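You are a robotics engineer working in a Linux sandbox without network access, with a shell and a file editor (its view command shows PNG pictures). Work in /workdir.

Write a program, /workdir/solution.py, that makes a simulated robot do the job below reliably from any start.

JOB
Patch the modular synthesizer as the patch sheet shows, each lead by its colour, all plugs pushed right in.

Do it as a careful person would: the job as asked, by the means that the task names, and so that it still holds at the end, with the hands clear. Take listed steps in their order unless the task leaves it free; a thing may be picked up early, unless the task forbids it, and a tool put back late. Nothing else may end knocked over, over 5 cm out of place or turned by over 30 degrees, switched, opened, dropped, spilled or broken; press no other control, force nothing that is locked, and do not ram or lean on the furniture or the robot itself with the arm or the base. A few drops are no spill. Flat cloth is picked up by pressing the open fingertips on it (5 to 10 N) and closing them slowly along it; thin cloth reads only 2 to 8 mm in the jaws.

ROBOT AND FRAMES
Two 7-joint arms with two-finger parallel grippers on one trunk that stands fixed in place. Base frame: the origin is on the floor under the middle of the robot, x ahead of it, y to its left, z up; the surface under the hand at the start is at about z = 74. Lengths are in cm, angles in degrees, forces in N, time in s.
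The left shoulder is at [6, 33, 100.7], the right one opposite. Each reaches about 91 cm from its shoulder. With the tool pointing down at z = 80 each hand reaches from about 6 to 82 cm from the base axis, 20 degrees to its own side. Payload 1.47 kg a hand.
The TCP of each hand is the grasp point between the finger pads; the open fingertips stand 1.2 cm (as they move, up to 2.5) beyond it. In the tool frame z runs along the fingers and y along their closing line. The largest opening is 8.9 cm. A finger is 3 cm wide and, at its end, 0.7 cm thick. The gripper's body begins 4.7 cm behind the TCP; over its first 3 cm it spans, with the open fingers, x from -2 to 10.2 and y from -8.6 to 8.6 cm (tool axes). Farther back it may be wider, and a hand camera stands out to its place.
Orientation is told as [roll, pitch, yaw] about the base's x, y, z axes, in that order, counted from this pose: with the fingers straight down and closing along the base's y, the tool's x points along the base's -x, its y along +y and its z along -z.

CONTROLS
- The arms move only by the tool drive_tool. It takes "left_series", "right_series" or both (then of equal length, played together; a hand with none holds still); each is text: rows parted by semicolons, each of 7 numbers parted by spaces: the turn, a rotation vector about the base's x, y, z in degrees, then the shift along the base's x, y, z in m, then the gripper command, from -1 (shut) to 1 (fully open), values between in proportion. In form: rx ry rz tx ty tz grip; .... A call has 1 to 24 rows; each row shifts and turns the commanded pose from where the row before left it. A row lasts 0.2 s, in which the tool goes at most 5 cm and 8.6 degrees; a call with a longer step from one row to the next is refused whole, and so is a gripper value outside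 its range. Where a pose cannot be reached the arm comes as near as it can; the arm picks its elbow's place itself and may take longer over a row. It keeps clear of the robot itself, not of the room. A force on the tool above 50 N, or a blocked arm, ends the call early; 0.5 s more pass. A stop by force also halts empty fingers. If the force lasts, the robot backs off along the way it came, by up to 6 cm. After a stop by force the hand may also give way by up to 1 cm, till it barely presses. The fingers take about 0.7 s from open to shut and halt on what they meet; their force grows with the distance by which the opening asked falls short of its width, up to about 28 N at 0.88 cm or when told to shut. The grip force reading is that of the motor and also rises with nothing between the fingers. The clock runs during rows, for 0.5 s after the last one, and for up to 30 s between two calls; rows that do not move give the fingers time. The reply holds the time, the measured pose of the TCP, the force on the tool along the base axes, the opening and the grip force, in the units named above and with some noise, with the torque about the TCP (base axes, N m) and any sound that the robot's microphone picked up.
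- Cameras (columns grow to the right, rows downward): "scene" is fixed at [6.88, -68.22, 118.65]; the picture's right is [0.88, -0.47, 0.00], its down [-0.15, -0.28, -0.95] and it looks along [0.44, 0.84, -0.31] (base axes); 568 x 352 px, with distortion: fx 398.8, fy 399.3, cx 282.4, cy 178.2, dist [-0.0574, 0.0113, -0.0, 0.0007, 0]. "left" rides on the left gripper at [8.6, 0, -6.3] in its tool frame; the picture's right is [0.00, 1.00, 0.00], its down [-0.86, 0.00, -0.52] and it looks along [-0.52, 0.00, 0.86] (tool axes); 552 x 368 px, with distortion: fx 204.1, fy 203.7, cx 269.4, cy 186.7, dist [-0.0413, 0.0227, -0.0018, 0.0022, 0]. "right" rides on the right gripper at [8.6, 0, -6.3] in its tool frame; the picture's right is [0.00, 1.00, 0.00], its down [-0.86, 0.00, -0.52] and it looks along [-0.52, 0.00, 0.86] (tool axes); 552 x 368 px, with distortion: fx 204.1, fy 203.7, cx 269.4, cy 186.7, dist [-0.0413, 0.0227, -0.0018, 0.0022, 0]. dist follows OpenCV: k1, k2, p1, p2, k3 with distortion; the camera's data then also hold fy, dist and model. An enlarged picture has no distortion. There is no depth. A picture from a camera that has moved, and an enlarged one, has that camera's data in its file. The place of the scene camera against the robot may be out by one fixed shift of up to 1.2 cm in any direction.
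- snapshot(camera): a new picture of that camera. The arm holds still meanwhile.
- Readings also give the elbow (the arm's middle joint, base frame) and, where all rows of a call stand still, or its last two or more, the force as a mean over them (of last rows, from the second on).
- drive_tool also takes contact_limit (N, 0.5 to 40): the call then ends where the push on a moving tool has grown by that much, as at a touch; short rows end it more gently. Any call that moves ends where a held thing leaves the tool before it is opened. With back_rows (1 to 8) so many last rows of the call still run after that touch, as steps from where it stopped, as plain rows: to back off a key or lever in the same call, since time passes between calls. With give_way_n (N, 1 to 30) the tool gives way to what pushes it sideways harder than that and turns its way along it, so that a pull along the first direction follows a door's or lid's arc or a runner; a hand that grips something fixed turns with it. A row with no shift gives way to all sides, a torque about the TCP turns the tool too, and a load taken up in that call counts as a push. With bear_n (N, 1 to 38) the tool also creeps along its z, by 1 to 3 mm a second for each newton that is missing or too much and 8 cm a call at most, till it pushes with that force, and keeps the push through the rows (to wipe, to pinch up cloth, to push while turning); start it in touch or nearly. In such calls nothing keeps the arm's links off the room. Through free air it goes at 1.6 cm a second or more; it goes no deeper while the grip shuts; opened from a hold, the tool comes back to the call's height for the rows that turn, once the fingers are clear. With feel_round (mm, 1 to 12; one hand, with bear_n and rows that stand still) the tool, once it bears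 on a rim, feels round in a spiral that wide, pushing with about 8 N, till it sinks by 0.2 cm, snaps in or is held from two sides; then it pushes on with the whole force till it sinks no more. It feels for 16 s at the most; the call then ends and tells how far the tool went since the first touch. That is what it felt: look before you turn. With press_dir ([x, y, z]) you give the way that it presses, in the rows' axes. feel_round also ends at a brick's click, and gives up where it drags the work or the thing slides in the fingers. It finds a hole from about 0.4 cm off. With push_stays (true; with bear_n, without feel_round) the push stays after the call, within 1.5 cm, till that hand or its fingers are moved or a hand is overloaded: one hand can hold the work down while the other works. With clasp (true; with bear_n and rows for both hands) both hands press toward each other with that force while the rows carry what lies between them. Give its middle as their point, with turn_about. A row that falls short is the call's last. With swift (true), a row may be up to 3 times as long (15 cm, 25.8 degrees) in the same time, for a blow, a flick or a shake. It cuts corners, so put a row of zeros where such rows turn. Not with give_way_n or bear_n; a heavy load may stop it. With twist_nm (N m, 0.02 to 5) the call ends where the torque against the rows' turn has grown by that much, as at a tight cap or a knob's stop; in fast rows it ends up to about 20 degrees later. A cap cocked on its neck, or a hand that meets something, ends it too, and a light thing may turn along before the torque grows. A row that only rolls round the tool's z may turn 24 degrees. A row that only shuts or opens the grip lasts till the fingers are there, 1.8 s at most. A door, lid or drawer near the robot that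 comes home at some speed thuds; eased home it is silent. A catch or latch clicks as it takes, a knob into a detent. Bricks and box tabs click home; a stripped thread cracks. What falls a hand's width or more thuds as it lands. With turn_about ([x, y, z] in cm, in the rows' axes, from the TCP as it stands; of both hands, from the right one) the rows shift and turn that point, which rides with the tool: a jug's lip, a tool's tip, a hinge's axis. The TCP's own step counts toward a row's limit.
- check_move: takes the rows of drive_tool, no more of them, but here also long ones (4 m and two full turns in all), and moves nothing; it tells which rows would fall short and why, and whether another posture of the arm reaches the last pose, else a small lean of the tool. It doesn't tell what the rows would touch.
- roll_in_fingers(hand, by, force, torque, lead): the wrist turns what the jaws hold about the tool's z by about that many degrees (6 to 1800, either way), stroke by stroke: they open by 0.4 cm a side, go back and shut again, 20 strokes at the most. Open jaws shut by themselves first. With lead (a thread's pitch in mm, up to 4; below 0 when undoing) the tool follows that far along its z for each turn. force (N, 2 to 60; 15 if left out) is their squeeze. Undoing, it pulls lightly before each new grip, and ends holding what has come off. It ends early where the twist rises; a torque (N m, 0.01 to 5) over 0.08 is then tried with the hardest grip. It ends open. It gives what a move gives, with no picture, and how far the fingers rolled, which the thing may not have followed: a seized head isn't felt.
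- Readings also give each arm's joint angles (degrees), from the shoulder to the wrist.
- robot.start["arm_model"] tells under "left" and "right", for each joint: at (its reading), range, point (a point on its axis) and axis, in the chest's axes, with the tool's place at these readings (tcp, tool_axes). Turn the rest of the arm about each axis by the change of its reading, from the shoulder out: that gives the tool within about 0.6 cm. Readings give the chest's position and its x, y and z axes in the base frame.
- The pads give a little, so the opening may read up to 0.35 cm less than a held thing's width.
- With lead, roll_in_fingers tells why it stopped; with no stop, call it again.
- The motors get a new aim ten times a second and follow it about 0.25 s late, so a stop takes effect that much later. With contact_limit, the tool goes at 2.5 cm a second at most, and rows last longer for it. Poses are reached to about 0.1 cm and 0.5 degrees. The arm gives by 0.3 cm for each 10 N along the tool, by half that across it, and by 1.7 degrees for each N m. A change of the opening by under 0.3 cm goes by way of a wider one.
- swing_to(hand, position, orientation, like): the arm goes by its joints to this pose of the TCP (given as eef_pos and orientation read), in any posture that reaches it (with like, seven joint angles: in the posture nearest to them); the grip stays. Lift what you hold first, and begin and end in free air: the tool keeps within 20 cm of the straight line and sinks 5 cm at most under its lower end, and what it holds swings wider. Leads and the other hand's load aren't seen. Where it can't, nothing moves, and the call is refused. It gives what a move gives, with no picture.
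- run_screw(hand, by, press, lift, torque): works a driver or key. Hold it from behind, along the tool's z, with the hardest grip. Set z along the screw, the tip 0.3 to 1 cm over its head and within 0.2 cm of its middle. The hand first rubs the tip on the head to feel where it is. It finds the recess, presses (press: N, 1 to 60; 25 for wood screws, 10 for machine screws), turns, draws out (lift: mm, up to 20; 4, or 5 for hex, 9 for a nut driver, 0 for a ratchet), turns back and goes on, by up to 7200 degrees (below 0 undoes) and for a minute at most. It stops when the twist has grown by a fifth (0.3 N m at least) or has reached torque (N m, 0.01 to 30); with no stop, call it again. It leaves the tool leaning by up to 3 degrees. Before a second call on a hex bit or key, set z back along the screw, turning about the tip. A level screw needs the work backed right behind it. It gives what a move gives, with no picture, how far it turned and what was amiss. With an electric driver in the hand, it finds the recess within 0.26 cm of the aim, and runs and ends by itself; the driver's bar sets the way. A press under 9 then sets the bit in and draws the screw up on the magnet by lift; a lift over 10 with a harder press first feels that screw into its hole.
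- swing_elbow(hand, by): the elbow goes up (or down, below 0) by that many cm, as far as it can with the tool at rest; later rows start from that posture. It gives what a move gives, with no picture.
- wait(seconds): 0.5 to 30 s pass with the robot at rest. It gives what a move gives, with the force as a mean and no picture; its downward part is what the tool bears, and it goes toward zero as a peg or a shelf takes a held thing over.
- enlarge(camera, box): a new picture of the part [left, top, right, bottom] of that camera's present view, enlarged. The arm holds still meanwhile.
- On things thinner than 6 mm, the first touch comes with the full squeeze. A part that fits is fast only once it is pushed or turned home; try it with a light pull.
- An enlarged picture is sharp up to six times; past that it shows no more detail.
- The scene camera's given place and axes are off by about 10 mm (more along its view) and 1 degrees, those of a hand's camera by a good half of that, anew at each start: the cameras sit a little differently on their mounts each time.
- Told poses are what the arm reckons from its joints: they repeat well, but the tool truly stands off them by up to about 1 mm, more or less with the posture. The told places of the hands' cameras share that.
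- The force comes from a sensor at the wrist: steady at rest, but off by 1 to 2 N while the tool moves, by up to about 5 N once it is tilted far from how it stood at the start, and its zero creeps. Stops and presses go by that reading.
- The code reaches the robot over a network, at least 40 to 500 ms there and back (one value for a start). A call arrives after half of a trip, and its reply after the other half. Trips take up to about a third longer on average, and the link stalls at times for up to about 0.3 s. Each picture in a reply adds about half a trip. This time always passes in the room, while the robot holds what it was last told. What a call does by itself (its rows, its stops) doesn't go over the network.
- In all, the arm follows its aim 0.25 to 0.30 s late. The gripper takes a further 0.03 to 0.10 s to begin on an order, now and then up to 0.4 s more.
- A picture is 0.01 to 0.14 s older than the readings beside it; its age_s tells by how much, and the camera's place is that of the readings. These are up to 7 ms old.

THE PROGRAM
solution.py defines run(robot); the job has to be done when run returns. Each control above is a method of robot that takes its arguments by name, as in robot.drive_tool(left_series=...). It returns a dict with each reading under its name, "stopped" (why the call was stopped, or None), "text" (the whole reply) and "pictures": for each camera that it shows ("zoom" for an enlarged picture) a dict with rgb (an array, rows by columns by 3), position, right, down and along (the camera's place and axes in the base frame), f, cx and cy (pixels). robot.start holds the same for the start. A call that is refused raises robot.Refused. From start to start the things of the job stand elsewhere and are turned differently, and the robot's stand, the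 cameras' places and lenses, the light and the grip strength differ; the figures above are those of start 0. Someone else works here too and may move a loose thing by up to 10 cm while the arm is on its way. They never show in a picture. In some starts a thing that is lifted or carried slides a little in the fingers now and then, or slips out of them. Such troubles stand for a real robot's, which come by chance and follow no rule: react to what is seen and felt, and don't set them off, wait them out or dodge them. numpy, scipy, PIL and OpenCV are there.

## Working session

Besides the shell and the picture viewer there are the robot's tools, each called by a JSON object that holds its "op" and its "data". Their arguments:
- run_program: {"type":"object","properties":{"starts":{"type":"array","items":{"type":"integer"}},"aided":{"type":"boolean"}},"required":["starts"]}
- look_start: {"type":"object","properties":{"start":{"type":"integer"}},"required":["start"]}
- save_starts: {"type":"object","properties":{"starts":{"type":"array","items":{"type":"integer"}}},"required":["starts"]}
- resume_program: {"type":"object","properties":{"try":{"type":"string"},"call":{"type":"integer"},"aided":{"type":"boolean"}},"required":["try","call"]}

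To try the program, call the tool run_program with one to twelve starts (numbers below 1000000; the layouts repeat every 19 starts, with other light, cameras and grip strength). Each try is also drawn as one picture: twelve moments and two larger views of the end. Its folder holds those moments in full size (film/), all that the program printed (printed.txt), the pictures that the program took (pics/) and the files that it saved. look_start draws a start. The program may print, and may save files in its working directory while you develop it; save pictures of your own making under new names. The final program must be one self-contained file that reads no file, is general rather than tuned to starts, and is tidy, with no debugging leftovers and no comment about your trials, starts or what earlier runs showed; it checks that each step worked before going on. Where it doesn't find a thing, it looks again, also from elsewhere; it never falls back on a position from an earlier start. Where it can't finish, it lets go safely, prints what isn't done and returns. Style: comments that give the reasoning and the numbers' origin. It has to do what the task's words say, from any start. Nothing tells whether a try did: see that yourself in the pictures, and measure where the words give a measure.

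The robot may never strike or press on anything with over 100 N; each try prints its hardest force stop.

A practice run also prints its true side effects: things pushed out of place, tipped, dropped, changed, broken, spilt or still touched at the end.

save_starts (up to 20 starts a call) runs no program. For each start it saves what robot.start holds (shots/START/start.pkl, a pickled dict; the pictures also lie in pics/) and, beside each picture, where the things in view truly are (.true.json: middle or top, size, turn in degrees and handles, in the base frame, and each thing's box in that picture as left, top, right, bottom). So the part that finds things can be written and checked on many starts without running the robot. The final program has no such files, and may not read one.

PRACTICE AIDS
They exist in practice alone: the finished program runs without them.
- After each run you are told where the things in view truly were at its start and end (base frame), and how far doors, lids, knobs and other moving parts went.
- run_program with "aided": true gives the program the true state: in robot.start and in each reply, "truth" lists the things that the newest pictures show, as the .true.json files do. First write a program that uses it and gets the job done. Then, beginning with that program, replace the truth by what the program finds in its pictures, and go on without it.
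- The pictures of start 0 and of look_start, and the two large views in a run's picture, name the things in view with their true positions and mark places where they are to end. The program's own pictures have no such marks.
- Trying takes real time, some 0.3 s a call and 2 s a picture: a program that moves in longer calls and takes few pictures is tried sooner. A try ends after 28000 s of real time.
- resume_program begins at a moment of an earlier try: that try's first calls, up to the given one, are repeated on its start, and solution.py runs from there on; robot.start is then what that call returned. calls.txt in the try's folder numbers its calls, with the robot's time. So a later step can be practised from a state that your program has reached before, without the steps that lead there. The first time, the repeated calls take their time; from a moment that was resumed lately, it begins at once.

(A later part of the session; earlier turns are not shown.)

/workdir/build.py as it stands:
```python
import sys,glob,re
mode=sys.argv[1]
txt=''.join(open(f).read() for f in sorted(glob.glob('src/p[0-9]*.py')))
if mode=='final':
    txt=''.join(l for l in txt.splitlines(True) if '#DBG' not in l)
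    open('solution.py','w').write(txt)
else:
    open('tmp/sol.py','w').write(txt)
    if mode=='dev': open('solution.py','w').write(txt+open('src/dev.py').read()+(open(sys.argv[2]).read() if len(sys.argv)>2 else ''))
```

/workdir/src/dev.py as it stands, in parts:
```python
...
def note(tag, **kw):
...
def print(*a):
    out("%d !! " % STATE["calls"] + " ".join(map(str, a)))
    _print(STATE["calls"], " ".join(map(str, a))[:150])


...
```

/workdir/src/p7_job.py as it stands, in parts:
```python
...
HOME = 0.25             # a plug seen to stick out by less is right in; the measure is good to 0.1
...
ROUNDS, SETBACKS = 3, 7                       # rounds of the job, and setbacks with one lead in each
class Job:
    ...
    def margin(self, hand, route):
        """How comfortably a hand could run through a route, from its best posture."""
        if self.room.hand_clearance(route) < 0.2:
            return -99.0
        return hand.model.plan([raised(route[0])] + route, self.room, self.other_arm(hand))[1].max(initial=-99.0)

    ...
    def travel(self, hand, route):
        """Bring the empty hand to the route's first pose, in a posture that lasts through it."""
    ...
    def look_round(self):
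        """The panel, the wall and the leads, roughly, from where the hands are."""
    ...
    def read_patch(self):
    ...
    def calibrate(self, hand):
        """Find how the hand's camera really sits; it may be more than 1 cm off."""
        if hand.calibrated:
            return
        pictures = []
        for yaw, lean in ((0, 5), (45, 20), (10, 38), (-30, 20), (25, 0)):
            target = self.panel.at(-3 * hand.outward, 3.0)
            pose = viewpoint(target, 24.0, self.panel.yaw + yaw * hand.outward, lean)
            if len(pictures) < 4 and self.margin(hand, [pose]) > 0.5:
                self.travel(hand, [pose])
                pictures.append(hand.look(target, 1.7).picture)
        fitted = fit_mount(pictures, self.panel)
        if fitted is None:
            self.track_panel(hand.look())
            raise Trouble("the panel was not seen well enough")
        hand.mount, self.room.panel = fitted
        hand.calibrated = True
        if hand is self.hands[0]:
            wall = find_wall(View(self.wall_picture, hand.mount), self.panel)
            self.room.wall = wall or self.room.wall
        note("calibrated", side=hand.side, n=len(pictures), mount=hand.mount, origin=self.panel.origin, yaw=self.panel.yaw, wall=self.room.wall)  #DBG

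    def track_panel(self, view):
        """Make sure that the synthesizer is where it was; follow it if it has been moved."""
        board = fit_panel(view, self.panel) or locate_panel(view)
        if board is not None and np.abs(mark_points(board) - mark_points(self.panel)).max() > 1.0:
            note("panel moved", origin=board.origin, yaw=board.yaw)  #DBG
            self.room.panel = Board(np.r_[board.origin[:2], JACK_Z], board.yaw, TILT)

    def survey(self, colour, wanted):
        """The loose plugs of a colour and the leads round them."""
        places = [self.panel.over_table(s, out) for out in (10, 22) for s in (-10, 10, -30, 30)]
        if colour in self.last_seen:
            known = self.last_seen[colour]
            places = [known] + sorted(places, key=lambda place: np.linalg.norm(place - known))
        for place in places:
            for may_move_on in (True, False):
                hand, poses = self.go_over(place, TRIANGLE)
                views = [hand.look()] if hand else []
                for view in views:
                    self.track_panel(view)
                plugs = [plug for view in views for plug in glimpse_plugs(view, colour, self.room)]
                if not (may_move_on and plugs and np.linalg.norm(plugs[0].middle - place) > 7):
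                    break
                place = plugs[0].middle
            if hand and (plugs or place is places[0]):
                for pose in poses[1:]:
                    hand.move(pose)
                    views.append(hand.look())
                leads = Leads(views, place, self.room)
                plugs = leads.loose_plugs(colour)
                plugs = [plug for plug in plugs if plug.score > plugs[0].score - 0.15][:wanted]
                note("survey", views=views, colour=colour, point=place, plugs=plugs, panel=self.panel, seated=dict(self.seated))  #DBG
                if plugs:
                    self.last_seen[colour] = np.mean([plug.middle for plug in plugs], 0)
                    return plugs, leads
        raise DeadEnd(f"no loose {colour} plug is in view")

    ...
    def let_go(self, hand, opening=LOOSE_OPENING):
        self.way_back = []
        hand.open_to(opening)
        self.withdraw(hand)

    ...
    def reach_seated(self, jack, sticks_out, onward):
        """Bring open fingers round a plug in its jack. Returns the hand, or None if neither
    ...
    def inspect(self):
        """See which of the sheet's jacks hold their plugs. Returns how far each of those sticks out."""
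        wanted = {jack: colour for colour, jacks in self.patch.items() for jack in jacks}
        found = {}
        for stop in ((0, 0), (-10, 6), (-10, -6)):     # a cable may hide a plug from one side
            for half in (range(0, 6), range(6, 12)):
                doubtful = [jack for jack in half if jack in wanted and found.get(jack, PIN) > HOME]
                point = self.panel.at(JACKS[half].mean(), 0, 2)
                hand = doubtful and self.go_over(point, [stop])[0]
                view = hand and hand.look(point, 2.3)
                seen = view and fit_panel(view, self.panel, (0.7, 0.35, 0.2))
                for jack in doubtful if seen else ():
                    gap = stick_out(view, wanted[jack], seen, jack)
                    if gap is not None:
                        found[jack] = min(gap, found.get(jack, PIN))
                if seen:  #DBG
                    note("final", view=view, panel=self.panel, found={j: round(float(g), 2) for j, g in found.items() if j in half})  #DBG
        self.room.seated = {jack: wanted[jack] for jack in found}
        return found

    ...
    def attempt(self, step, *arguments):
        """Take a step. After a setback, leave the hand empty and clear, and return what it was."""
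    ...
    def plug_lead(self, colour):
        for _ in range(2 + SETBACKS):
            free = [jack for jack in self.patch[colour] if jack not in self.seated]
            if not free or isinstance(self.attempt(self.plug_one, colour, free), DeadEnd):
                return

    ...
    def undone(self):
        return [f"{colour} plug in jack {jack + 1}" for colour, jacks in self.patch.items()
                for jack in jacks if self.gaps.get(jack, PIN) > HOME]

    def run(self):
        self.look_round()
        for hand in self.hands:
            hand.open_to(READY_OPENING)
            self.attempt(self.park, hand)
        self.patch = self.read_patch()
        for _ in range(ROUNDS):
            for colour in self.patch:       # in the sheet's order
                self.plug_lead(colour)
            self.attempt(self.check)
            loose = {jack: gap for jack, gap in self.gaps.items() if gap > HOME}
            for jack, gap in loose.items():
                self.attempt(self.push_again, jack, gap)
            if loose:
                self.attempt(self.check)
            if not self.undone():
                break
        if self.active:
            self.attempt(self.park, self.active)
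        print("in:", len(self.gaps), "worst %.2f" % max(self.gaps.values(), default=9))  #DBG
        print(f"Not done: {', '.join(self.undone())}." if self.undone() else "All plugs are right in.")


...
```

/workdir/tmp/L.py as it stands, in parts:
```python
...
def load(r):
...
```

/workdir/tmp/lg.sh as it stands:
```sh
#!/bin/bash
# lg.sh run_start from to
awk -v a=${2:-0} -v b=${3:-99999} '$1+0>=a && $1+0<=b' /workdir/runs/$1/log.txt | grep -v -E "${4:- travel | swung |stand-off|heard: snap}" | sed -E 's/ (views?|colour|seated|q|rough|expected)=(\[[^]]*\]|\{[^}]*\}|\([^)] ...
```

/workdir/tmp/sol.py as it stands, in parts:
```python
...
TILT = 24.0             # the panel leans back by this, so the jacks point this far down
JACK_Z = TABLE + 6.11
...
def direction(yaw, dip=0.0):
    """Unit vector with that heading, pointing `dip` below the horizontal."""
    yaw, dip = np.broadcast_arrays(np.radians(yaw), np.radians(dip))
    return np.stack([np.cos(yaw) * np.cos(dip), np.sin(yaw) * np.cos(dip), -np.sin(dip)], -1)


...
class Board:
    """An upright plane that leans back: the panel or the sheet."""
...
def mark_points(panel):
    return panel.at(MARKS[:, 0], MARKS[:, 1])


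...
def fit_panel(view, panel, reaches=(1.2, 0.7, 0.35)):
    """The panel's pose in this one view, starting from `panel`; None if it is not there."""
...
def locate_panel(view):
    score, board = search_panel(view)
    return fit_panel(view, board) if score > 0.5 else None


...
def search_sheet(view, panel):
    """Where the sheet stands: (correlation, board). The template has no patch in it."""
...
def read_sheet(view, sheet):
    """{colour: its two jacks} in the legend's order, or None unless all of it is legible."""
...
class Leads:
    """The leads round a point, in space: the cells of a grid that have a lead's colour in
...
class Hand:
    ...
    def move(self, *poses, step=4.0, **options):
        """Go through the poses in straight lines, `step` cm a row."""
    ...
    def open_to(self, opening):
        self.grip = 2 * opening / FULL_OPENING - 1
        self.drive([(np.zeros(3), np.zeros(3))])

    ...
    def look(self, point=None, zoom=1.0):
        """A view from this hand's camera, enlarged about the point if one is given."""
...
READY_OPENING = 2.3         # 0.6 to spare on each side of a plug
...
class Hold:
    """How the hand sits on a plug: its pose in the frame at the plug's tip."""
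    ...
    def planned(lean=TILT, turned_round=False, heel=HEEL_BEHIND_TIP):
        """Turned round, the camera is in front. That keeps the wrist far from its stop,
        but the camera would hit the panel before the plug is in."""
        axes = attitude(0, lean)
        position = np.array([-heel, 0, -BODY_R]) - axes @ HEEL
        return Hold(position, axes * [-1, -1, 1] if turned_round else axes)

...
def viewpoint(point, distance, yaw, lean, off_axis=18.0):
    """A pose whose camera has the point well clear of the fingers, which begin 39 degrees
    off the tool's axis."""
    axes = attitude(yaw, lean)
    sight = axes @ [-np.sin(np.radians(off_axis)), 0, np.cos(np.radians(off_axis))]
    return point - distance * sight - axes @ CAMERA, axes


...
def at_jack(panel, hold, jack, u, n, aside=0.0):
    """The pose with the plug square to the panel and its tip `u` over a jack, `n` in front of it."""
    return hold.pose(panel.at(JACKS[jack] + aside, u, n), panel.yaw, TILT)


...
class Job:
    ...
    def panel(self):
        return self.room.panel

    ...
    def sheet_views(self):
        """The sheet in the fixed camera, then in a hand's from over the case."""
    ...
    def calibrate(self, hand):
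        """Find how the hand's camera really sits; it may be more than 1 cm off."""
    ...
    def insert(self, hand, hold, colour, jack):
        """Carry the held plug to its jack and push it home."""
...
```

View /workdir/runs/027_start3/film.png

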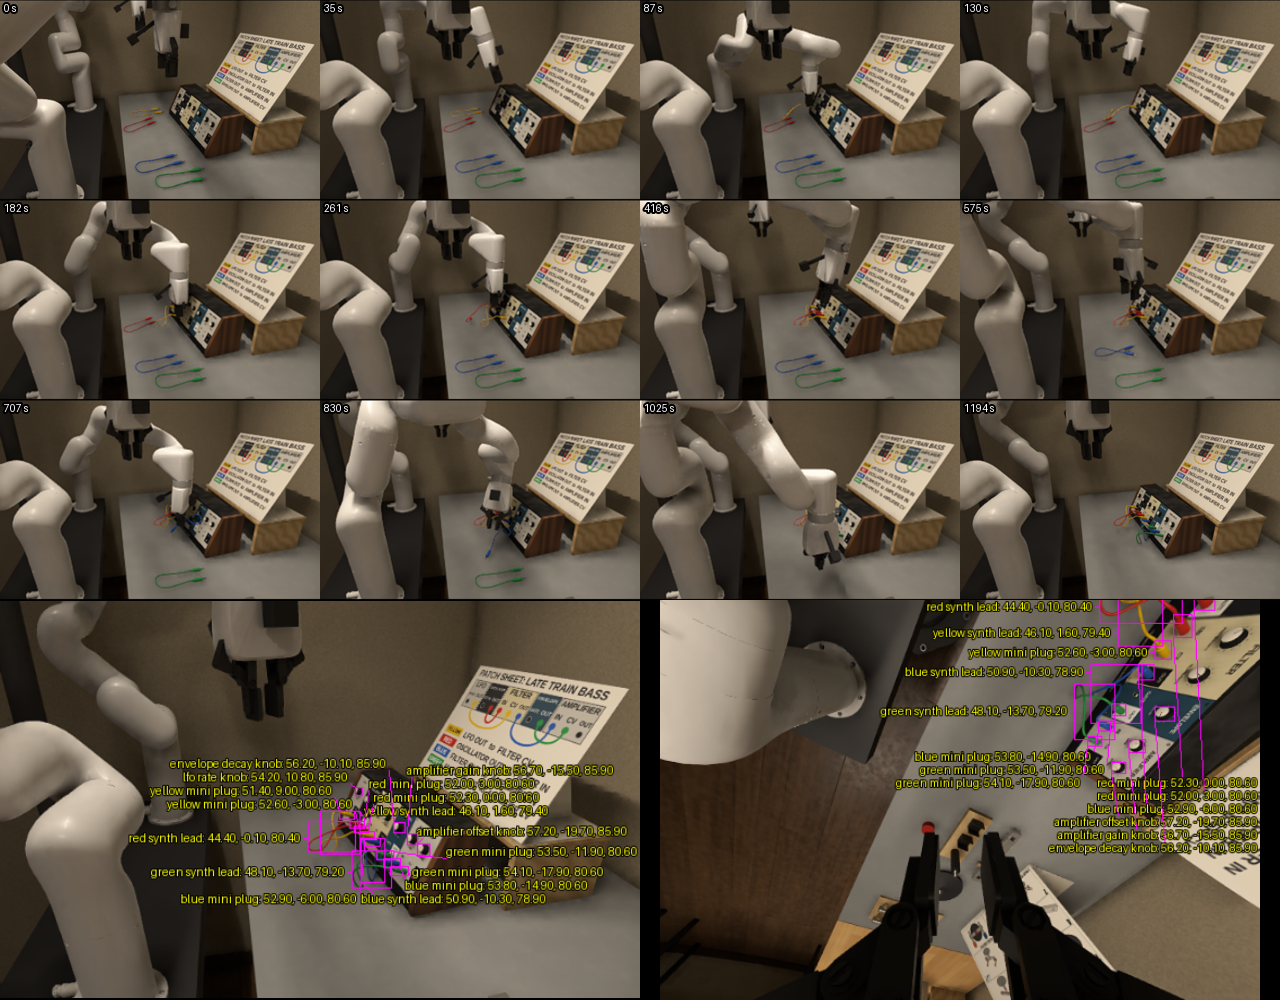

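```bash
cd /workdir; cp -r src src_v3; cat src/p2_boards.py; sed -n 16,70p src/p3_sheet.py
```

```text
# ---------------------------------------------------------------------------- edges

class Edges:
    """Where a model's edges really are in a picture.

    Each edge is a point with a tangent and a direction toward its inner side. The
    image (one or several channels) is searched across it for the steepest change, with
    `falling` only for one that falls from the inner side outward. `reach` is how far
    to search and `span` how far to average along the edge, in cm at the edge's distance.
    """

    def __init__(self, view, image, points, tangents, inward, reach, span, falling=True):
        pixels = view.project(points)
        along = unit(view.project(points + 0.01 * tangents) - pixels + 1e-9)
        normal = along[:, ::-1] * [1, -1]
        normal *= -np.sign(((view.project(points + 0.01 * inward) - pixels) * normal).sum(1))[:, None]
        scale = view.f / np.maximum((points - view.eye) @ view.axes[2], 1.0)
        across, beside = np.linspace(-reach, reach, 41), np.linspace(-span, span, 5)
        grid = pixels[:, None, None] + scale[:, None, None, None] * (
            normal[:, None, None] * across[:, None, None] + along[:, None, None] * beside[:, None])
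        profile = np.stack([map_coordinates(channel, [grid[..., 1], grid[..., 0]], order=1).mean(2)
                            for channel in np.moveaxis(np.atleast_3d(image), 2, 0)], -1)
        slope = gaussian_filter1d(profile, 2.0, axis=1, order=1, mode="nearest")
        slope = -slope[..., 0] if falling else np.linalg.norm(slope, axis=-1)
        rows, peak = np.arange(len(points)), slope[:, 2:-2].argmax(1) + 2
        a, b, c = (slope[rows, peak + k] for k in (-1, 0, 1))
        shift = np.clip(0.5 * (a - c) / np.minimum(a - 2 * b + c, -1e-9), -1, 1)
        offset = across[peak] + shift * (across[1] - across[0])
        self.inner = profile[rows, np.maximum(peak - 8, 0)]
        self.outer = profile[rows, np.minimum(peak + 8, 40)]
        self.in_view = view.inside(grid).all((1, 2))
        self.ok = self.in_view & (peak > 2) & (peak < 38)
        self.seen = pixels + normal * (offset * scale)[:, None]
        self.gauge = normal / scale[:, None]

    def misses(self, view, points):
        """By how many cm the points miss the edges that were found."""
        return ((view.project(points) - self.seen) * self.gauge).sum(1)[self.ok]


# ---------------------------------------------------------------------------- panel

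def panel_marks():
    """Short pieces of the panel's light/dark borders, as rows of (s, u), the tangent,
    and the direction to the light side. Modules are 0.04 narrower a side than their slots."""
    marks = []
    for left, right in ((-18, -12), (-6, 3), (9, 18)):
        for u in (-2.0, 3.3, 4.3, 8.2, 9.2):
            marks += [(left + 0.04, u, 0, 1, 1, 0), (right - 0.04, u, 0, 1, -1, 0)]
        marks += [(left + 0.04, u, 0, 1, 1, 0) for u in (-0.5, 0.7, 1.9)]
        for s in np.arange(left + 0.75, right, 1.5):
            marks += [(s, PANEL_BOTTOM, 1, 0, 0, 1), (s, PANEL_TOP, 1, 0, 0, -1)]
    for _, right, colour in MODULES:
        s, light = right - 1.5, 1 if colour[0] < 128 else -1
        marks += [(s - LABEL_HALF, u, 0, 1, light, 0) for u in (-0.5, 0.7, 1.9)]
        for side in (-0.7, 0.7):
            marks += [(s + side, LABEL_BOTTOM, 1, 0, 0, light), (s + side, LABEL_TOP, 1, 0, 0, -light)]
    return np.array(marks, float)


MARKS = panel_marks()


def mark_points(panel):
    return panel.at(MARKS[:, 0], MARKS[:, 1])


def panel_edges(view, panel, reach):
    # Blur mixes light, not grey levels: with the gamma undone, it does not shift an edge.
    light = ((view.rgb / 255.0) ** 2.2).mean(2)
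    edges = Edges(view, light, mark_points(panel), MARKS[:, 2:4] @ panel.axes[:2],
                  MARKS[:, 4:6] @ panel.axes[:2], reach, 0.3)
    edges.ok &= edges.inner[:, 0] > 2.0 * edges.outer[:, 0] + 0.002
    return edges


def fit_panel(view, panel, reaches=(1.2, 0.7, 0.35)):
    """The panel's pose in this one view, starting from `panel`; None if it is not there."""
    start = np.r_[panel.origin, panel.yaw, TILT, 0.0]
    slack = np.array([2.0, 2.0, 1.0, 3.0, 0.7, 0.7])       # it stands level on the table
    x = start
    for reach in reaches:
        edges = panel_edges(view, Board(x[:3], *x[3:]), reach)
        if edges.ok.sum() < 12:
            return None

        def errors(x):
            return np.r_[edges.misses(view, mark_points(Board(x[:3], *x[3:]))),
                         0.05 * (x - start) / slack]

        x = least_squares(errors, x, loss="cauchy", f_scale=reach / 6).x
    good = np.abs(errors(x)[:-6]) < 0.08
    upright = MARKS[edges.ok, 3] == 1
    if min(good[upright].sum(), good[~upright].sum()) < 6 or good.sum() < 0.4 * edges.in_view.sum():
        return None
    return Board(x[:3], *x[3:])


def fit_mount(pictures, panel):
    """How a hand's camera really sits, from pictures of the panel at different yaws and
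    leans: only the right mount puts the panel in the same place in all of them.
    Returns the mount and the panel, or None."""
    found = [(p, fit_panel(View(p), panel, (2.0, 1.2, 0.7, 0.35))) for p in pictures]
    found = [(p, panel_edges(View(p), board, 0.3)) for p, board in found if board is not None]
    if len(found) < 3:
        return None

    def errors(x):
        mount, points, slips = x[:6], mark_points(Board(x[6:9], x[9], TILT)), x[10:].reshape(-1, 6)
        misses = [e.misses(View(p, mount + slip), points) / 0.03 for (p, e), slip in zip(found, slips)]
        # Spreads from the robot's description: the mount, and each single told pose.
        return np.concatenate(misses + [mount / 1.0, (slips / np.repeat([0.04, 0.1], 3)).ravel(),
                                        [(x[8] - JACK_Z) / 0.03]])

    x = np.r_[np.zeros(6), panel.origin, panel.yaw, np.zeros(6 * len(found))]
    x = least_squares(errors, x).x
    x = least_squares(errors, x, loss="soft_l1", f_scale=2.0).x
    return x[:6], Board(x[6:9], x[9], TILT)


def painted(patches, box, cell):
    """A template of coloured rectangles (from s, to s, from u, to u, colour) on black."""
    s, u = np.meshgrid(np.arange(box[0], box[1] + cell / 2, cell / 4),
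                       np.arange(box[3], box[2] - cell / 2, -cell / 4))
    image = np.full(s.shape + (3,), 25, np.float32)
    for s0, s1, u0, u1, colour in patches:
        image[(s >= s0) & (s < s1) & (u >= u0) & (u < u1)] = colour
    return np.ascontiguousarray(cv2.GaussianBlur(image, (0, 0), 2.5)[::4, ::4])


def match_board(view, patches, box, cell, planes, half_s, half_u):
    """Lay the picture on each of the planes and slide the template over it.
    Returns the best correlation and the board that gave it."""
    template = painted(patches, box, cell)
    s = np.arange(box[0] - half_s, box[1] + half_s, cell)
    u = np.arange(box[3] + half_u, box[2] - half_u, -cell)
    image, best = view.rgb.astype(np.float32), (-1.0, None)
    for plane in planes:
        flat = view.resample(image, plane.at(*np.meshgrid(s, u)))
        scores = cv2.matchTemplate(flat + 1e-2 * (s % 1)[:, None].astype(np.float32), template,
                                   cv2.TM_CCOEFF_NORMED)
        _, score, _, (column, row) = cv2.minMaxLoc(scores)
        if score > best[0]:
            best = (score, Board(plane.at(s[column] - box[0], u[row] - box[3]), plane.yaw, plane.tilt))
    return best


def search_panel(view):
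    """Look for the panel anywhere on the table ahead: (correlation, board)."""
    patches = [(a, b, PANEL_BOTTOM, PANEL_TOP, colour) for a, b, colour in MODULES]
    patches += [(b - 1.5 - LABEL_HALF, b - 1.5 + LABEL_HALF, LABEL_BOTTOM, LABEL_TOP,
                 (230,) * 3 if colour[0] < 128 else (30,) * 3) for _, b, colour in MODULES]
    box = (-18.5, 18.5, -4.5, 10.5)
    planes = [Board([x, 0, JACK_Z], yaw, TILT) for x in np.arange(35, 82, 1.5) for yaw in range(-24, 25, 4)]
    _, rough = match_board(view, patches, box, 0.75, planes, 36, 1.5)
    planes = [Board([*(rough.origin + d * rough.ahead)[:2], JACK_Z], rough.yaw + a, TILT)
              for d in np.arange(-3, 3.1, 0.5) for a in range(-3, 4)]
    return match_board(view, patches, box, 0.4, planes, 2, 1.2)


def locate_panel(view):
    score, board = search_panel(view)
    return fit_panel(view, board) if score > 0.5 else None

# The sheet is A3 and leans back by 30 degrees on a riser behind the synthesizer. It draws
# the panel 1.08 times as wide; its origin is the middle of the drawn row of jacks.
SHEET_TILT, SHEET_SCALE, SHEET_Z = 30.0, 1.08, TABLE + 32.4
LEGEND_S, LEGEND_ROWS = (-19.3, -12.6), (-7.7, -10.5, -13.4, -16.2)


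def search_sheet(view, panel):
    """Where the sheet stands: (correlation, board). The template has no patch in it."""
    patches = [(-99, 99, -99, 99, (120, 110, 95)), (-21.1, 21.1, -20.7, 9.3, (230, 225, 215)),
               (-19.3, 18.6, 6.7, 8.3, (150,) * 3)]
    patches += [(SHEET_SCALE * a + 0.15, SHEET_SCALE * b - 0.15, -1.5, 5.7, 0.8 * np.array(colour) + 20)
                for a, b, colour in MODULES]
    patches += [(*LEGEND_S, u - 1, u + 1, (120,) * 3) for u in LEGEND_ROWS]
    box = (-23, 23, -18, 11)
    planes = [Board(panel.over_table(0, -behind, SHEET_Z - TABLE), yaw, SHEET_TILT)
              for behind in range(14, 48, 2) for yaw in range(-16, 17, 4)]
    _, rough = match_board(view, patches, box, 0.8, planes, 20, 8)
    planes = [Board(rough.origin + d * unit(rough.origin - view.eye), rough.yaw + a, SHEET_TILT)
              for d in np.arange(-6, 6.1, 1.0) for a in range(-4, 5)]
    return match_board(view, patches, box, 0.35, planes, 2, 2)


def read_sheet(view, sheet):
    """{colour: its two jacks} in the legend's order, or None unless all of it is legible."""
    def spots(s, u, half_s, half_u):
        return view.resample(view.rgb, sheet.at(*np.meshgrid(s + np.linspace(-half_s, half_s, 7),
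                                                             u + np.linspace(-half_u, half_u, 7))))

    paper = np.percentile(spots(0, -5.8, 19, 0.3).reshape(-1, 3), 70, axis=0) + 1.0

    def colour_at(*where):
        rgb = spots(*where) * (200 / paper)       # takes out the camera's colour cast
        strengths = [np.percentile(tint(rgb, colour), 85) for colour in COLOURS]
        return COLOURS[np.argmax(strengths)] if max(strengths) > 0.6 else None

    dots = [colour_at(SHEET_SCALE * s, 0.0, 0.6, 0.5) for s in JACKS]
    legend = [colour_at(np.mean(LEGEND_S), u, 3.0, 0.7) for u in LEGEND_ROWS]
    patch = {colour: [j for j, dot in enumerate(dots) if dot == colour] for colour in legend if colour}
    complete = len(patch) == len(LEGEND_ROWS) and all(len(jacks) == 2 for jacks in patch.values())
    return patch if complete else None


def find_wall(view, panel):
    """The y at which the grey table meets the beige wall on the left, or None."""
    x, y = panel.origin[0] + np.arange(-16, 2, 0.5), np.arange(panel.origin[1] + 24, 90, 0.25)
    grid = np.stack([*np.meshgrid(x, y), np.full((len(y), len(x)), TABLE)], -1)
    rgb = np.median(view.resample(view.rgb, grid), axis=1) + 1.0
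    seen = view.inside(view.project(grid)).all(1)
    warmth = np.log(rgb[:, 0] / rgb[:, 2])[seen]
    steps = [np.median(warmth[k:k + 12]) - np.median(warmth[k - 12:k]) + warmth[k:k + 3].mean()
             - warmth[k - 3:k].mean() for k in range(12, len(warmth) - 12)]
    return y[seen][12 + np.argmax(steps)] if steps and max(steps) > 0.2 else None
```

```bash
cd /workdir; python3 - <<'E'
p='src/p7_job.py'; t=open(p).read()
old=t[t.index('    def run(self):'):]
new='''    def prepare(self):
        self.look_round()
        for hand in self.hands:
            hand.open_to(READY_OPENING)
            self.attempt(self.park, hand)
        self.patch = self.read_patch()

    def patch_all(self):
        for _ in range(ROUNDS):
            for colour in self.patch:       # in the sheet's order
                self.plug_lead(colour)
            self.attempt(self.check)
            loose = {jack: gap for jack, gap in self.gaps.items() if gap > HOME}
            for jack, gap in loose.items():
                self.attempt(self.push_again, jack, gap)
            if loose:
                self.attempt(self.check)
            if not self.undone():
                break
        if self.active:
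            self.attempt(self.park, self.active)
        print("in:", len(self.gaps), "worst %.2f" % max(self.gaps.values(), default=9))  #DBG
        print(f"Not done: {', '.join(self.undone())}." if self.undone() else "All plugs are right in.")


def run(robot):
    job = Job(robot)
    try:
        job.prepare()
    except Trouble as trouble:
        print(f"Nothing is patched: {trouble}.")
    else:
        job.patch_all()
'''
t=t.replace(old,new); open(p,'w').write(t)
E
cat > tmp/b6.py <<'E'
def body(J):
    J.room.seated={j:c for c,js in J.patch.items() for j in js}
    hold=Hold.planned()
    for jack,n in ((4,-0.3),(9,3.0)):
        pulled=at_jack(J.panel,hold,jack,-0.3,n)
        h=J.reach_seated(jack,0.0,[pulled]); h.open_to(0.0); h.move(pulled,step=0.2); J.let_go(h, 1.9 if n<0 else 4.0)
    J.patch_all()
E
tail -5 runs/027_start15/log.txt | cut -c1-200; python3 tmp/mkres.py 27.15 404 tmp/b6.py
```

```text
405 t566 final view=405_zoom found={6: -0.1, 8: 0.1, 9: 0.1, 10: 0.1}
408 t571 swung n=1 aim=[ -12.  -45.   12.  122.    9.  102. -120.] off=[ 3.5  0.3 -1.6  0.2 -1.3 -0.4  2.1]
408 !! in: 8 worst 0.10
408 !! All plugs are right in.
total calls 408
{} {} left
```

{"op": "resume_program", "data": {"try": "027_start15", "call": 404, "aided": true}}

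```text
start 15: the program ran to its end; ended at 1013 s after 236 calls; force stops 0; side effects: none; picture: runs/028_start15/film.png
truly, at the start (base frame, cm): yellow synth lead middle [39.8, 34.7, 74.3]; yellow mini plug middle [48.5, 35.1, 74.5], turned -103.0 degrees; yellow mini plug middle [48.7, 30.5, 74.5], turned -103.0 degrees; red synth lead middle [38.0, 17.0, 74.3]; red mini plug middle [47.6, 15.1, 74.5], turned -114.0 degrees; red mini plug middle [44.7, 11.5, 74.5], turned -114.0 degrees; blue synth lead middle [35.0, -5.9, 74.3]; blue mini plug middle [43.3, -8.5, 74.5], turned -122.0 degrees; blue mini plug middle [42.0, -12.8, 74.5], turned -122.0 degrees; green synth lead middle [39.7, -31.0, 74.3]; green mini plug middle [46.1, -23.6, 74.5], turned -53.0 degrees; green mini plug middle [47.8, -27.8, 74.5], turned -53.0 degrees; amplifier offset knob middle [59.2, -12.1, 85.9], turned to 25.0 degrees (shut -140.0, open 140.0); amplifier gain knob middle [59.1, -7.9, 85.9], turned to -40.0 degrees (shut -140.0, open 140.0); envelope decay knob middle [59.0, -2.5, 85.9], turned to 70.0 degrees (shut -140.0, open 140.0); oscillator tune knob middle [58.8, 12.5, 85.9], turned to 25.0 degrees (shut -140.0, open 140.0)
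truly, at the end (base frame, cm): yellow synth lead middle [52.5, 10.4, 79.1]; yellow mini plug middle [55.9, 16.9, 80.6], turned -90.0 degrees; yellow mini plug middle [56.0, 4.9, 80.6], turned -143.0 degrees; red synth lead middle [47.7, 8.3, 80.6]; red mini plug middle [56.0, 11.0, 80.6], turned -74.0 degrees; red mini plug middle [56.0, 7.9, 80.6], turned -88.0 degrees; blue synth lead middle [49.4, -2.7, 80.7]; blue mini plug middle [56.1, 1.9, 80.6], turned -11.0 degrees; blue mini plug middle [56.2, -7.0, 80.6], turned -94.0 degrees; green synth lead middle [49.2, -5.9, 79.8]; green mini plug middle [56.2, -10.0, 80.6], turned -89.0 degrees; green mini plug middle [56.2, -4.1, 80.6], turned -110.0 degrees; lfo rate knob middle [58.8, 18.5, 85.9], turned to -40.0 degrees (shut -140.0, open 140.0); oscillator tune knob middle [58.9, 12.5, 85.9], turned to 25.0 degrees (shut -140.0, open 140.0); amplifier offset knob middle [59.2, -12.1, 85.9], turned to 25.0 degrees (shut -140.0, open 140.0); microphone clip middle [46.5, -43.0, 76.6], turned -90.0 degrees
truly, parts that move: amplifier offset knob turns from -140 (shut) to 140 (open) degrees: 25 at the start, 25 to 25 on the way, 25 at the end; amplifier gain knob turns from -140 (shut) to 140 (open) degrees: -40 at the start, -40 to -40 on the way, -40 at the end; envelope decay knob turns from -140 (shut) to 140 (open) degrees: 70 at the start, 70 to 70 on the way, 70 at the end; oscillator tune knob turns from -140 (shut) to 140 (open) degrees: 25 at the start, 25 to 25 on the way, 25 at the end; lfo rate knob turns from -140 (shut) to 140 (open) degrees: -40 at the start, -40 to -40 on the way, -40 at the end; filter frequency knob turns from -140 (shut) to 140 (open) degrees: -40 at the start, -40 to -40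 on the way, -40 at the end; filter resonance knob turns from -140 (shut) to 140 (open) degrees: 25 at the start, 25 to 25 on the way, 25 at the end
74 Setback: the lead is caught on something.
95 Setback: the lead is caught on something.
236 in: 8 worst 0.14
236 All plugs are right in.
```

```bash
cd /workdir; W=220 tmp/lg.sh 028_start15 1 240 ' travel | swung |stand-off|heard: snap|side=None'
```

```text
 12 ['heard: pop']
16 t605 final found={1: -0.02, 3: 0.1, 4: 0.34, 5: 0.06}
18 t607 final found={6: -0.06, 8: 0.14, 10: 0.1}
20 t610 final found={1: -0.02, 3: 0.1, 4: 0.26, 5: 0.06}
22 t612 final found={6: -0.06, 8: 0.14, 10: 0.1}
26 t615 final found={1: -0.02, 3: 0.1, 4: 0.26, 5: 0.06}
30 t624 final found={6: -0.06, 8: 0.14, 10: 0.1}
40 t637 press trace=..0.60:0,0,0 0.60:-0,0,6 0.80:-1,1,10 0.88:-1,0,13 0.90:-1,0,20 snapped=False rest=[ 1.06 -1.59 3.57]
44 t646 final found={1: 0.02, 3: 0.14, 4: 0.14, 5: 0.06}
50 t657 final found={6: -0.06, 8: 0.1, 10: 0.1}
52 t658 final found={6: -0.06, 8: 0.1, 10: 0.1}
56 t667 final found={6: -0.06, 8: 0.1, 10: 0.1}
66 t683 survey point=[52.47 6.15 74.42] plugs=[(52.72 6.20 74.46 y85.6 d-1.4 s0.62)] TRUE [55.9 1.91 80.6 ] y-4 d24 [52.59 6.3 74.5 ] y86 d0
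66 t683 choice side=False jack=9 plug=(52.72 6.20 74.46 y85.6 d-1.4 s0.62) crowd=21.80 merit=-1.60
66 t683 re-lay side=left whole=False piece=(56.15 3.45 74.85 y26.1 d0.0 s1.00) behind=12.00 tool=[-1. 0. 0.] crowd=1 slide=4.20 spot=(42.08 15.41 74.53 y90.6 d0.0 s1.00)
71 t695 grasp touched=False sunk=0.05 flat=False opening=0.29 off=[-0.02 -0.04 -0.02]
74 t702 caught force=[ 2.7 0.8 -0.4] at=[40.32 -3.68 83.9 ] aim=[37.45 -3.8 85.45]
74 !! Setback: the lead is caught on something.
88 t731 survey point=[51.76 7.16 74.41] plugs=[(51.62 7.16 74.90 y62.9 d5.0 s0.75)] TRUE [55.8 1.91 80.6 ] y-3 d23 [51.68 7.24 74.7 ] y54 d7
88 t731 choice side=False jack=9 plug=(51.62 7.16 74.90 y62.9 d5.0 s0.75) crowd=33.20 merit=-1.66
88 t731 re-lay side=left whole=False piece=(53.46 5.03 74.53 y21.9 d0.0 s1.00) behind=12.00 tool=[-1. 0. 0.] crowd=0 slide=3.30 spot=(42.08 15.41 74.53 y90.6 d0.0 s1.00)
93 t743 grasp touched=True sunk=-0.04 flat=True opening=0.29 off=[-0.04 0.04 0.03]
95 t748 caught force=[ 3.2 -0.2 -0.5] at=[39.4 -0.75 82.76] aim=[39.07 -0.75 82.95]
95 !! Setback: the lead is caught on something.
109 t776 survey point=[49.93 7.85 74.42] plugs=[] TRUE [55.8 1.91 80.6 ] y-4 d23 [50.26 8.76 74.9 ] y46 d19
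115 t784 survey point=[47.1 13.46 74. ] plugs=[(50.12 8.67 75.08 y42.4 d21.6 s0.75)] TRUE [55.8 1.91 80.6 ] y-4 d23 [50.26 8.76 74.9 ] y46 d19
115 t784 choice side=False jack=9 plug=(50.12 8.67 75.08 y42.4 d21.6 s0.75) crowd=59.00 merit=-1.74
118 t793 start over side=left spot=(45.08 15.44 74.53 y30.6 d0.0 s1.00)
 120 ['heard: pop']
137 t865 survey point=[45.08 15.44 74.53] plugs=[(37.97 18.14 74.57 y61.5 d4.4 s0.93) (45.91 15.90 74.87 y21.2 d16.9 s0.91)] TRUE [45.91 15.94 74.9 ] y18 d17 [38. 18.13 74.7 ] y61 d6
137 t865 choice side=right jack=9 plug=(37.97 18.14 74.57 y61.5 d4.4 s0.93) crowd=0.40 merit=-26.67
146 t881 fit plug=(38.01 18.18 74.74 y61.3 d7.6 s0.74) TRUE [45.91 15.94 74.9 ] y18 d17 [38. 18.13 74.7 ] y61 d6
150 t886 grasp touched=False sunk=-0.03 flat=False opening=1.08 off=[-0.01 0.01 0.05]
155 t906 in hand plug=(53.35 -6.92 86.22 y0.9 d23.3 s0.65) d=[0.09 0.14 0.04] opening=1.08 TRUE [42.46 2.82 74.9 ] y-143 d17 [53.2 -7.1 86.1] y0 d23
170 t918 press trace=..0.81:-1,-0,3 0.97:0,1,7 1.23:-0,1,7 1.44:-1,0,7 1.44:0,1,14 snapped=True rest=[-0.71 -0.63 0.92]
177 t924 press trace=0.80:0,0,0 0.81:1,1,7 0.81:1,2,13 1.04:1,0,16 snapped=True rest=[-1.79 0.41 -0.93]
185 t939 survey point=[45.63 5. 74.36] plugs=[(42.58 2.28 74.53 y86.4 d1.6 s0.91)] TRUE [42.55 2.31 74.6 ] y105 d2 [56. -6.99 80.6 ] y-4 d23
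185 t939 choice side=left jack=6 plug=(42.58 2.28 74.53 y86.4 d1.6 s0.91) crowd=0.00 merit=-0.32
195 t956 fit plug=(42.51 2.40 74.50 y85.6 d3.7 s0.79) TRUE [42.55 2.31 74.6 ] y105 d2 [56. -6.99 80.6 ] y-4 d23
199 t962 grasp touched=True sunk=-0.03 flat=True opening=1.08 off=[ 0.05 -0.05 0.03]
204 t977 in hand plug=(53.06 5.09 86.24 y0.6 d25.0 s0.67) d=[ 0.1 0.04 -0.04] opening=1.08 TRUE [52.96 4.8 86.3 ] y78 d26 [56. -6.99 80.6 ] y-4 d24
220 t991 press trace=..1.08:-0,0,6 1.21:-2,1,8 1.45:-1,0,7 1.63:-1,1,10 1.64:-3,2,15 snapped=True rest=[ 1.07 -0.72 3.09]
227 t997 press trace=1.15:0,0,0 1.15:-1,1,6 1.14:-4,2,12 1.15:-4,2,16 snapped=True rest=[-0.24 -0.6 3.56]
231 t1006 final found={1: 0.02, 3: 0.1, 4: 0.1, 5: 0.06}
233 t1009 final found={6: -0.06, 8: 0.14, 9: 0.1, 10: 0.1}
236 !! in: 8 worst 0.14
236 !! All plugs are right in.
```

```bash
cd /workdir; cat > tmp/x7.py <<'E'
def _run(robot):
    J=Job(robot); J.look_round()
    for hand in J.hands:
        hand.open_to(READY_OPENING); J.attempt(J.park,hand)
    for view in J.sheet_views():
        score,sheet=search_sheet(view,J.panel); print('%.2f'%score, read_sheet(view,sheet))
        note('sheet',view=view)
    J.patch={'yellow':[1,5]}
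    J.calibrate(J.hands[0]); true=J.panel
    J.room.panel=Board(true.origin+[4,-7,0],true.yaw+6,TILT)
    J.attempt(J.survey,'yellow',2); print(J.panel.origin-true.origin,J.panel.yaw-true.yaw)
E
python3 build.py dev tmp/x7.py
```

```text
(no output)
```

{"op": "run_program", "data": {"starts": [20,37], "aided": true}}

```text
start 20: the program ran to its end; ended at 48 s after 33 calls; force stops 0; side effects: none; picture: runs/029_start20/film.png
truly, at the start (base frame, cm): yellow synth lead middle [40.0, 33.5, 74.4]; yellow mini plug middle [46.2, 39.5, 74.5], turned -62.0 degrees; yellow mini plug middle [49.4, 36.2, 74.5], turned -61.0 degrees; red synth lead middle [37.9, 30.6, 74.3]; red mini plug middle [46.5, 26.0, 74.6], turned -128.0 degrees; red mini plug middle [43.5, 24.1, 74.5], turned -126.0 degrees; blue synth lead middle [33.2, -9.3, 74.3]; blue mini plug middle [41.8, -8.1, 74.5], turned -97.0 degrees; blue mini plug middle [42.4, -12.6, 74.5], turned -97.0 degrees; green synth lead middle [27.1, -17.4, 74.3]; green mini plug middle [36.9, -16.9, 74.5], turned -100.0 degrees; green mini plug middle [35.0, -21.1, 74.5], turned -100.0 degrees; amplifier gain knob middle [53.4, -10.7, 85.9], turned to -40.0 degrees (shut -140.0, open 140.0); amplifier offset knob middle [53.8, -14.9, 85.9], turned to 25.0 degrees (shut -140.0, open 140.0); envelope decay knob middle [53.0, -5.4, 85.9], turned to 70.0 degrees (shut -140.0, open 140.0); filter resonance knob middle [52.6, 0.0, 85.9], turned to 25.0 degrees (shut -140.0, open 140.0)
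truly, at the end (base frame, cm): yellow synth lead middle [40.0, 33.5, 74.4]; yellow mini plug middle [46.2, 39.5, 74.5], turned -62.0 degrees; yellow mini plug middle [49.4, 36.2, 74.5], turned -61.0 degrees; red synth lead middle [37.9, 30.6, 74.3]; red mini plug middle [46.5, 26.0, 74.6], turned -128.0 degrees; red mini plug middle [43.5, 24.1, 74.5], turned -126.0 degrees; blue synth lead middle [33.2, -9.3, 74.3]; blue mini plug middle [41.8, -8.1, 74.5], turned -97.0 degrees; blue mini plug middle [42.4, -12.6, 74.5], turned -97.0 degrees; green synth lead middle [27.1, -17.4, 74.3]; green mini plug middle [36.9, -16.9, 74.5], turned -100.0 degrees; green mini plug middle [35.0, -21.1, 74.5], turned -100.0 degrees; lfo rate knob middle [51.4, 15.6, 85.9], turned to -40.0 degrees (shut -140.0, open 140.0); oscillator tune knob middle [51.8, 9.6, 85.9], turned to 25.0 degrees (shut -140.0, open 140.0); filter frequency knob middle [52.3, 4.2, 85.9], turned to -40.0 degrees (shut -140.0, open 140.0); filter resonance knob middle [52.6, 0.0, 85.9], turned to 25.0 degrees (shut -140.0, open 140.0)
truly, parts that move: amplifier gain knob turns from -140 (shut) to 140 (open) degrees: -40 at the start, -40 to -40 on the way, -40 at the end; amplifier offset knob turns from -140 (shut) to 140 (open) degrees: 25 at the start, 25 to 25 on the way, 25 at the end; envelope decay knob turns from -140 (shut) to 140 (open) degrees: 70 at the start, 70 to 70 on the way, 70 at the end; filter resonance knob turns from -140 (shut) to 140 (open) degrees: 25 at the start, 25 to 25 on the way, 25 at the end; lfo rate knob turns from -140 (shut) to 140 (open) degrees: -40 at the start, -40 to -40 on the way, -40 at the end; oscillator tune knob turns from -140 (shut) to 140 (open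) degrees: 25 at the start, 25 to 25 on the way, 25 at the end; filter frequency knob turns from -140 (shut) to 140 (open) degrees: -40 at the start, -40 to -40 on the way, -40 at the end
11 0.65 {'yellow': [1, 5], 'red': [3, 4], 'blue': [6, 9], 'green': [8, 10]}
13 0.79 {'yellow': [1, 5], 'red': [3, 4], 'blue': [6, 9], 'green': [8, 10]}
17 0.68 {'yellow': [1, 5], 'red': [3, 4], 'blue': [6, 9], 'green': [8, 10]}
33 [ 4. -7.  0.] 6.000000000000001

start 37: the program ran to its end; ended at 61 s after 31 calls; force stops 0; side effects: none; picture: runs/029_start37/film.png
truly, at the start (base frame, cm): yellow synth lead middle [37.3, 34.1, 74.3]; yellow mini plug middle [45.7, 32.0, 74.5], turned -120.0 degrees; yellow mini plug middle [44.6, 27.6, 74.5], turned -120.0 degrees; red synth lead middle [32.2, 7.2, 74.2]; red mini plug middle [41.5, 10.3, 74.5], turned -84.0 degrees; red mini plug middle [40.7, 5.8, 74.5], turned -84.0 degrees; blue synth lead middle [38.5, -0.8, 74.3]; blue mini plug middle [47.1, -1.9, 74.5], turned -112.0 degrees; blue mini plug middle [46.5, -6.4, 74.5], turned -112.0 degrees; green synth lead middle [44.4, -28.1, 74.3]; green mini plug middle [53.3, -24.1, 74.5], turned -79.0 degrees; green mini plug middle [53.0, -28.7, 74.5], turned -79.0 degrees; lfo rate knob middle [63.0, 20.8, 85.9], turned to -40.0 degrees (shut -140.0, open 140.0); oscillator tune knob middle [63.1, 14.8, 85.9], turned to 25.0 degrees (shut -140.0, open 140.0); amplifier gain knob middle [63.5, -5.6, 85.9], turned to -40.0 degrees (shut -140.0, open 140.0); amplifier offset knob middle [63.6, -9.8, 85.9], turned to 25.0 degrees (shut -140.0, open 140.0)
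truly, at the end (base frame, cm): yellow synth lead middle [37.3, 34.1, 74.3]; yellow mini plug middle [45.7, 32.0, 74.5], turned -120.0 degrees; yellow mini plug middle [44.6, 27.6, 74.5], turned -120.0 degrees; red synth lead middle [32.2, 7.2, 74.2]; red mini plug middle [41.5, 10.3, 74.5], turned -84.0 degrees; red mini plug middle [40.7, 5.8, 74.5], turned -84.0 degrees; blue synth lead middle [38.5, -0.8, 74.3]; blue mini plug middle [47.1, -1.9, 74.5], turned -112.0 degrees; blue mini plug middle [46.5, -6.4, 74.5], turned -112.0 degrees; green synth lead middle [44.4, -28.1, 74.3]; green mini plug middle [53.3, -24.1, 74.5], turned -79.0 degrees; green mini plug middle [53.0, -28.7, 74.5], turned -79.0 degrees; oscillator tune knob middle [63.1, 14.8, 85.9], turned to 25.0 degrees (shut -140.0, open 140.0); lfo rate knob middle [63.0, 20.8, 85.9], turned to -40.0 degrees (shut -140.0, open 140.0); filter frequency knob middle [63.2, 9.4, 85.9], turned to -40.0 degrees (shut -140.0, open 140.0); filter resonance knob middle [63.3, 5.2, 85.9], turned to 25.0 degrees (shut -140.0, open 140.0)
truly, parts that move: lfo rate knob turns from -140 (shut) to 140 (open) degrees: -40 at the start, -40 to -40 on the way, -40 at the end; oscillator tune knob turns from -140 (shut) to 140 (open) degrees: 25 at the start, 25 to 25 on the way, 25 at the end; amplifier gain knob turns from -140 (shut) to 140 (open) degrees: -40 at the start, -40 to -40 on the way, -40 at the end; amplifier offset knob turns from -140 (shut) to 140 (open) degrees: 25 at the start, 25 to 25 on the way, 25 at the end; envelope decay knob turns from -140 (shut) to 140 (open) degrees: 70 at the start, 70 to 70 on the way, 70 at the end; filter resonance knob turns from -140 (shut) to 140 (open) degrees: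 25 at the start, 25 to 25 on the way, 25 at the end; filter frequency knob turns from -140 (shut) to 140 (open) degrees: -40 at the start, -40 to -40 on the way, -40 at the end
11 0.73 {'yellow': [1, 5], 'red': [3, 4], 'blue': [6, 9], 'green': [8, 10]}
13 0.80 {'yellow': [1, 5], 'red': [3, 4], 'blue': [6, 9], 'green': [8, 10]}
31 [ 4. -7.  0.] 6.0
```

```bash
cd /workdir; python3 build.py lib; cat > tmp/tp.py <<'E'
import sys,time; sys.path.insert(0,'/workdir/tmp')
from L import *
from multiprocessing import Pool
def one(r):
    out=''; false=[]; rnd=np.random.default_rng(1)
    for t,c,kw in load(r):
        if t=='survey':
            P=kw['panel']; b=[fit_panel(v,P) for v in kw['views']]
            out+=' '+kw['colour'][0]+''.join('-' if x is None else '%d'%min(9,10*np.abs(mark_points(x)-mark_points(P)).max()) for x in b)
            for k in range(3):
                d=rnd.uniform(2,10)*direction(rnd.uniform(0,360)); Q=Board(P.origin+d,P.yaw+rnd.normal(0,4),TILT); x=fit_panel(kw['views'][0],Q)
                if x is not None: false.append((np.linalg.norm(d).round(1),np.abs(mark_points(x)-mark_points(P)).max().round(1)))
    return r+out+' '+str([(float(a),float(b)) for a,b in false])
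print('\n'.join(Pool(2).map(one,sys.argv[1:])))
E
python3 tmp/tp.py 27.2 27.3 27.9 27.10 27.11 27.13 27.15 27.16 27.17 27.18 26.1 26.7
```

```text
27.2 y101 y010 y000 r011 r121 b100 b110 g102 g002 [(9.7, 7.8)]
27.3 y010 y010 r021 r000 b000 b010 b010 b000 b000 b000 b000 g102 g001 g001 g111 [(2.1, 0.2)]
27.9 y121 y111 r110 r000 b001 b010 g102 g102 [(2.1, 0.1)]
27.10 y012 y110 r000 r010 r000 r010 b000 b000 g000 g000 []
27.11 y120 y110 r011 r121 b001 b001 g302 g112 []
27.13 y011 y110 r010 r001 b011 b000 g101 g101 [(2.1, 2.4)]
27.15 y011 y111 r110 r100 b111 b111 g111 g102 [(2.1, 0.1)]
27.16 y141 y140 y111 r111 r010 b010 b000 g001 g001 []
27.17 y000 y100 r110 r000 b111 b001 g101 g111 []
27.18 y010 y000 y101 r011 r010 b000 b010 g111 g001 g001 []
26.1 y7-2 y221 r121 r111 r120 r111 r111 r111 b001 b000 g001 g011 []
26.7 y2-2 y110 r111 r010 b010 b000 g302 g102 []
```

```bash
cd /workdir; python3 - <<'E'
p='src/p7_job.py'; t=open(p).read()
old=t[t.index('    def track_panel'):t.index('    def survey')]
new='''    def is_in_place(self, board):
        """Whether the panel, as just seen, is where it was. One view places it to about 0.4."""
        return board is not None and np.abs(mark_points(board) - mark_points(self.panel)).max() < 1.0

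    def follow_panel(self):
        """Look at the whole synthesizer from high up, in case it has been moved."""
        for lean in (10, 25):
            pose = viewpoint(self.panel.origin, 40.0, self.panel.yaw, lean)
            for hand in sorted(self.hands, key=lambda hand: hand is not self.active):
                if self.margin(hand, [pose]) > 0.5:
                    self.travel(hand, [pose])
                    board = locate_panel(hand.look())
                    note("overview", found=board is not None, in_place=self.is_in_place(board))  #DBG
                    if board is not None:
                        if not self.is_in_place(board):
                            self.room.panel = Board(np.r_[board.origin[:2], JACK_Z], board.yaw, TILT)
                            note("panel moved", origin=board.origin, yaw=board.yaw)  #DBG
                        return

'''
t=t.replace(old,new)
t=t.replace('''            self.track_panel(hand.look())
''','''            self.follow_panel()
''')
t=t.replace('''                for view in views:
                    self.track_panel(view)
''','')
t=t.replace('''                leads = Leads(views, place, self.room)
''','''                if not any(self.is_in_place(fit_panel(view, self.panel)) for view in views):
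                    self.follow_panel()
                leads = Leads(views, place, self.room)
''')
t=t.replace('''                for jack in doubtful if seen else ():
''','''                if view and not seen:
                    self.follow_panel()
                for jack in doubtful if seen else ():
''')
open(p,'w').write(t)
E
cat > tmp/x7.py <<'E'
def _run(robot):
    J=Job(robot); J.prepare()
    J.calibrate(J.hands[0]); true=J.panel
    for d,a in (([4,-7,0],6),([-3,8,0],-5),([7,0,0],0)):
        J.room.panel=Board(true.origin+d,true.yaw+a,TILT)
        J.attempt(J.survey,'yellow',2); print(J.panel.origin-true.origin,J.panel.yaw-true.yaw)
E
python3 build.py dev tmp/x7.py
```

```text
(no output)
```

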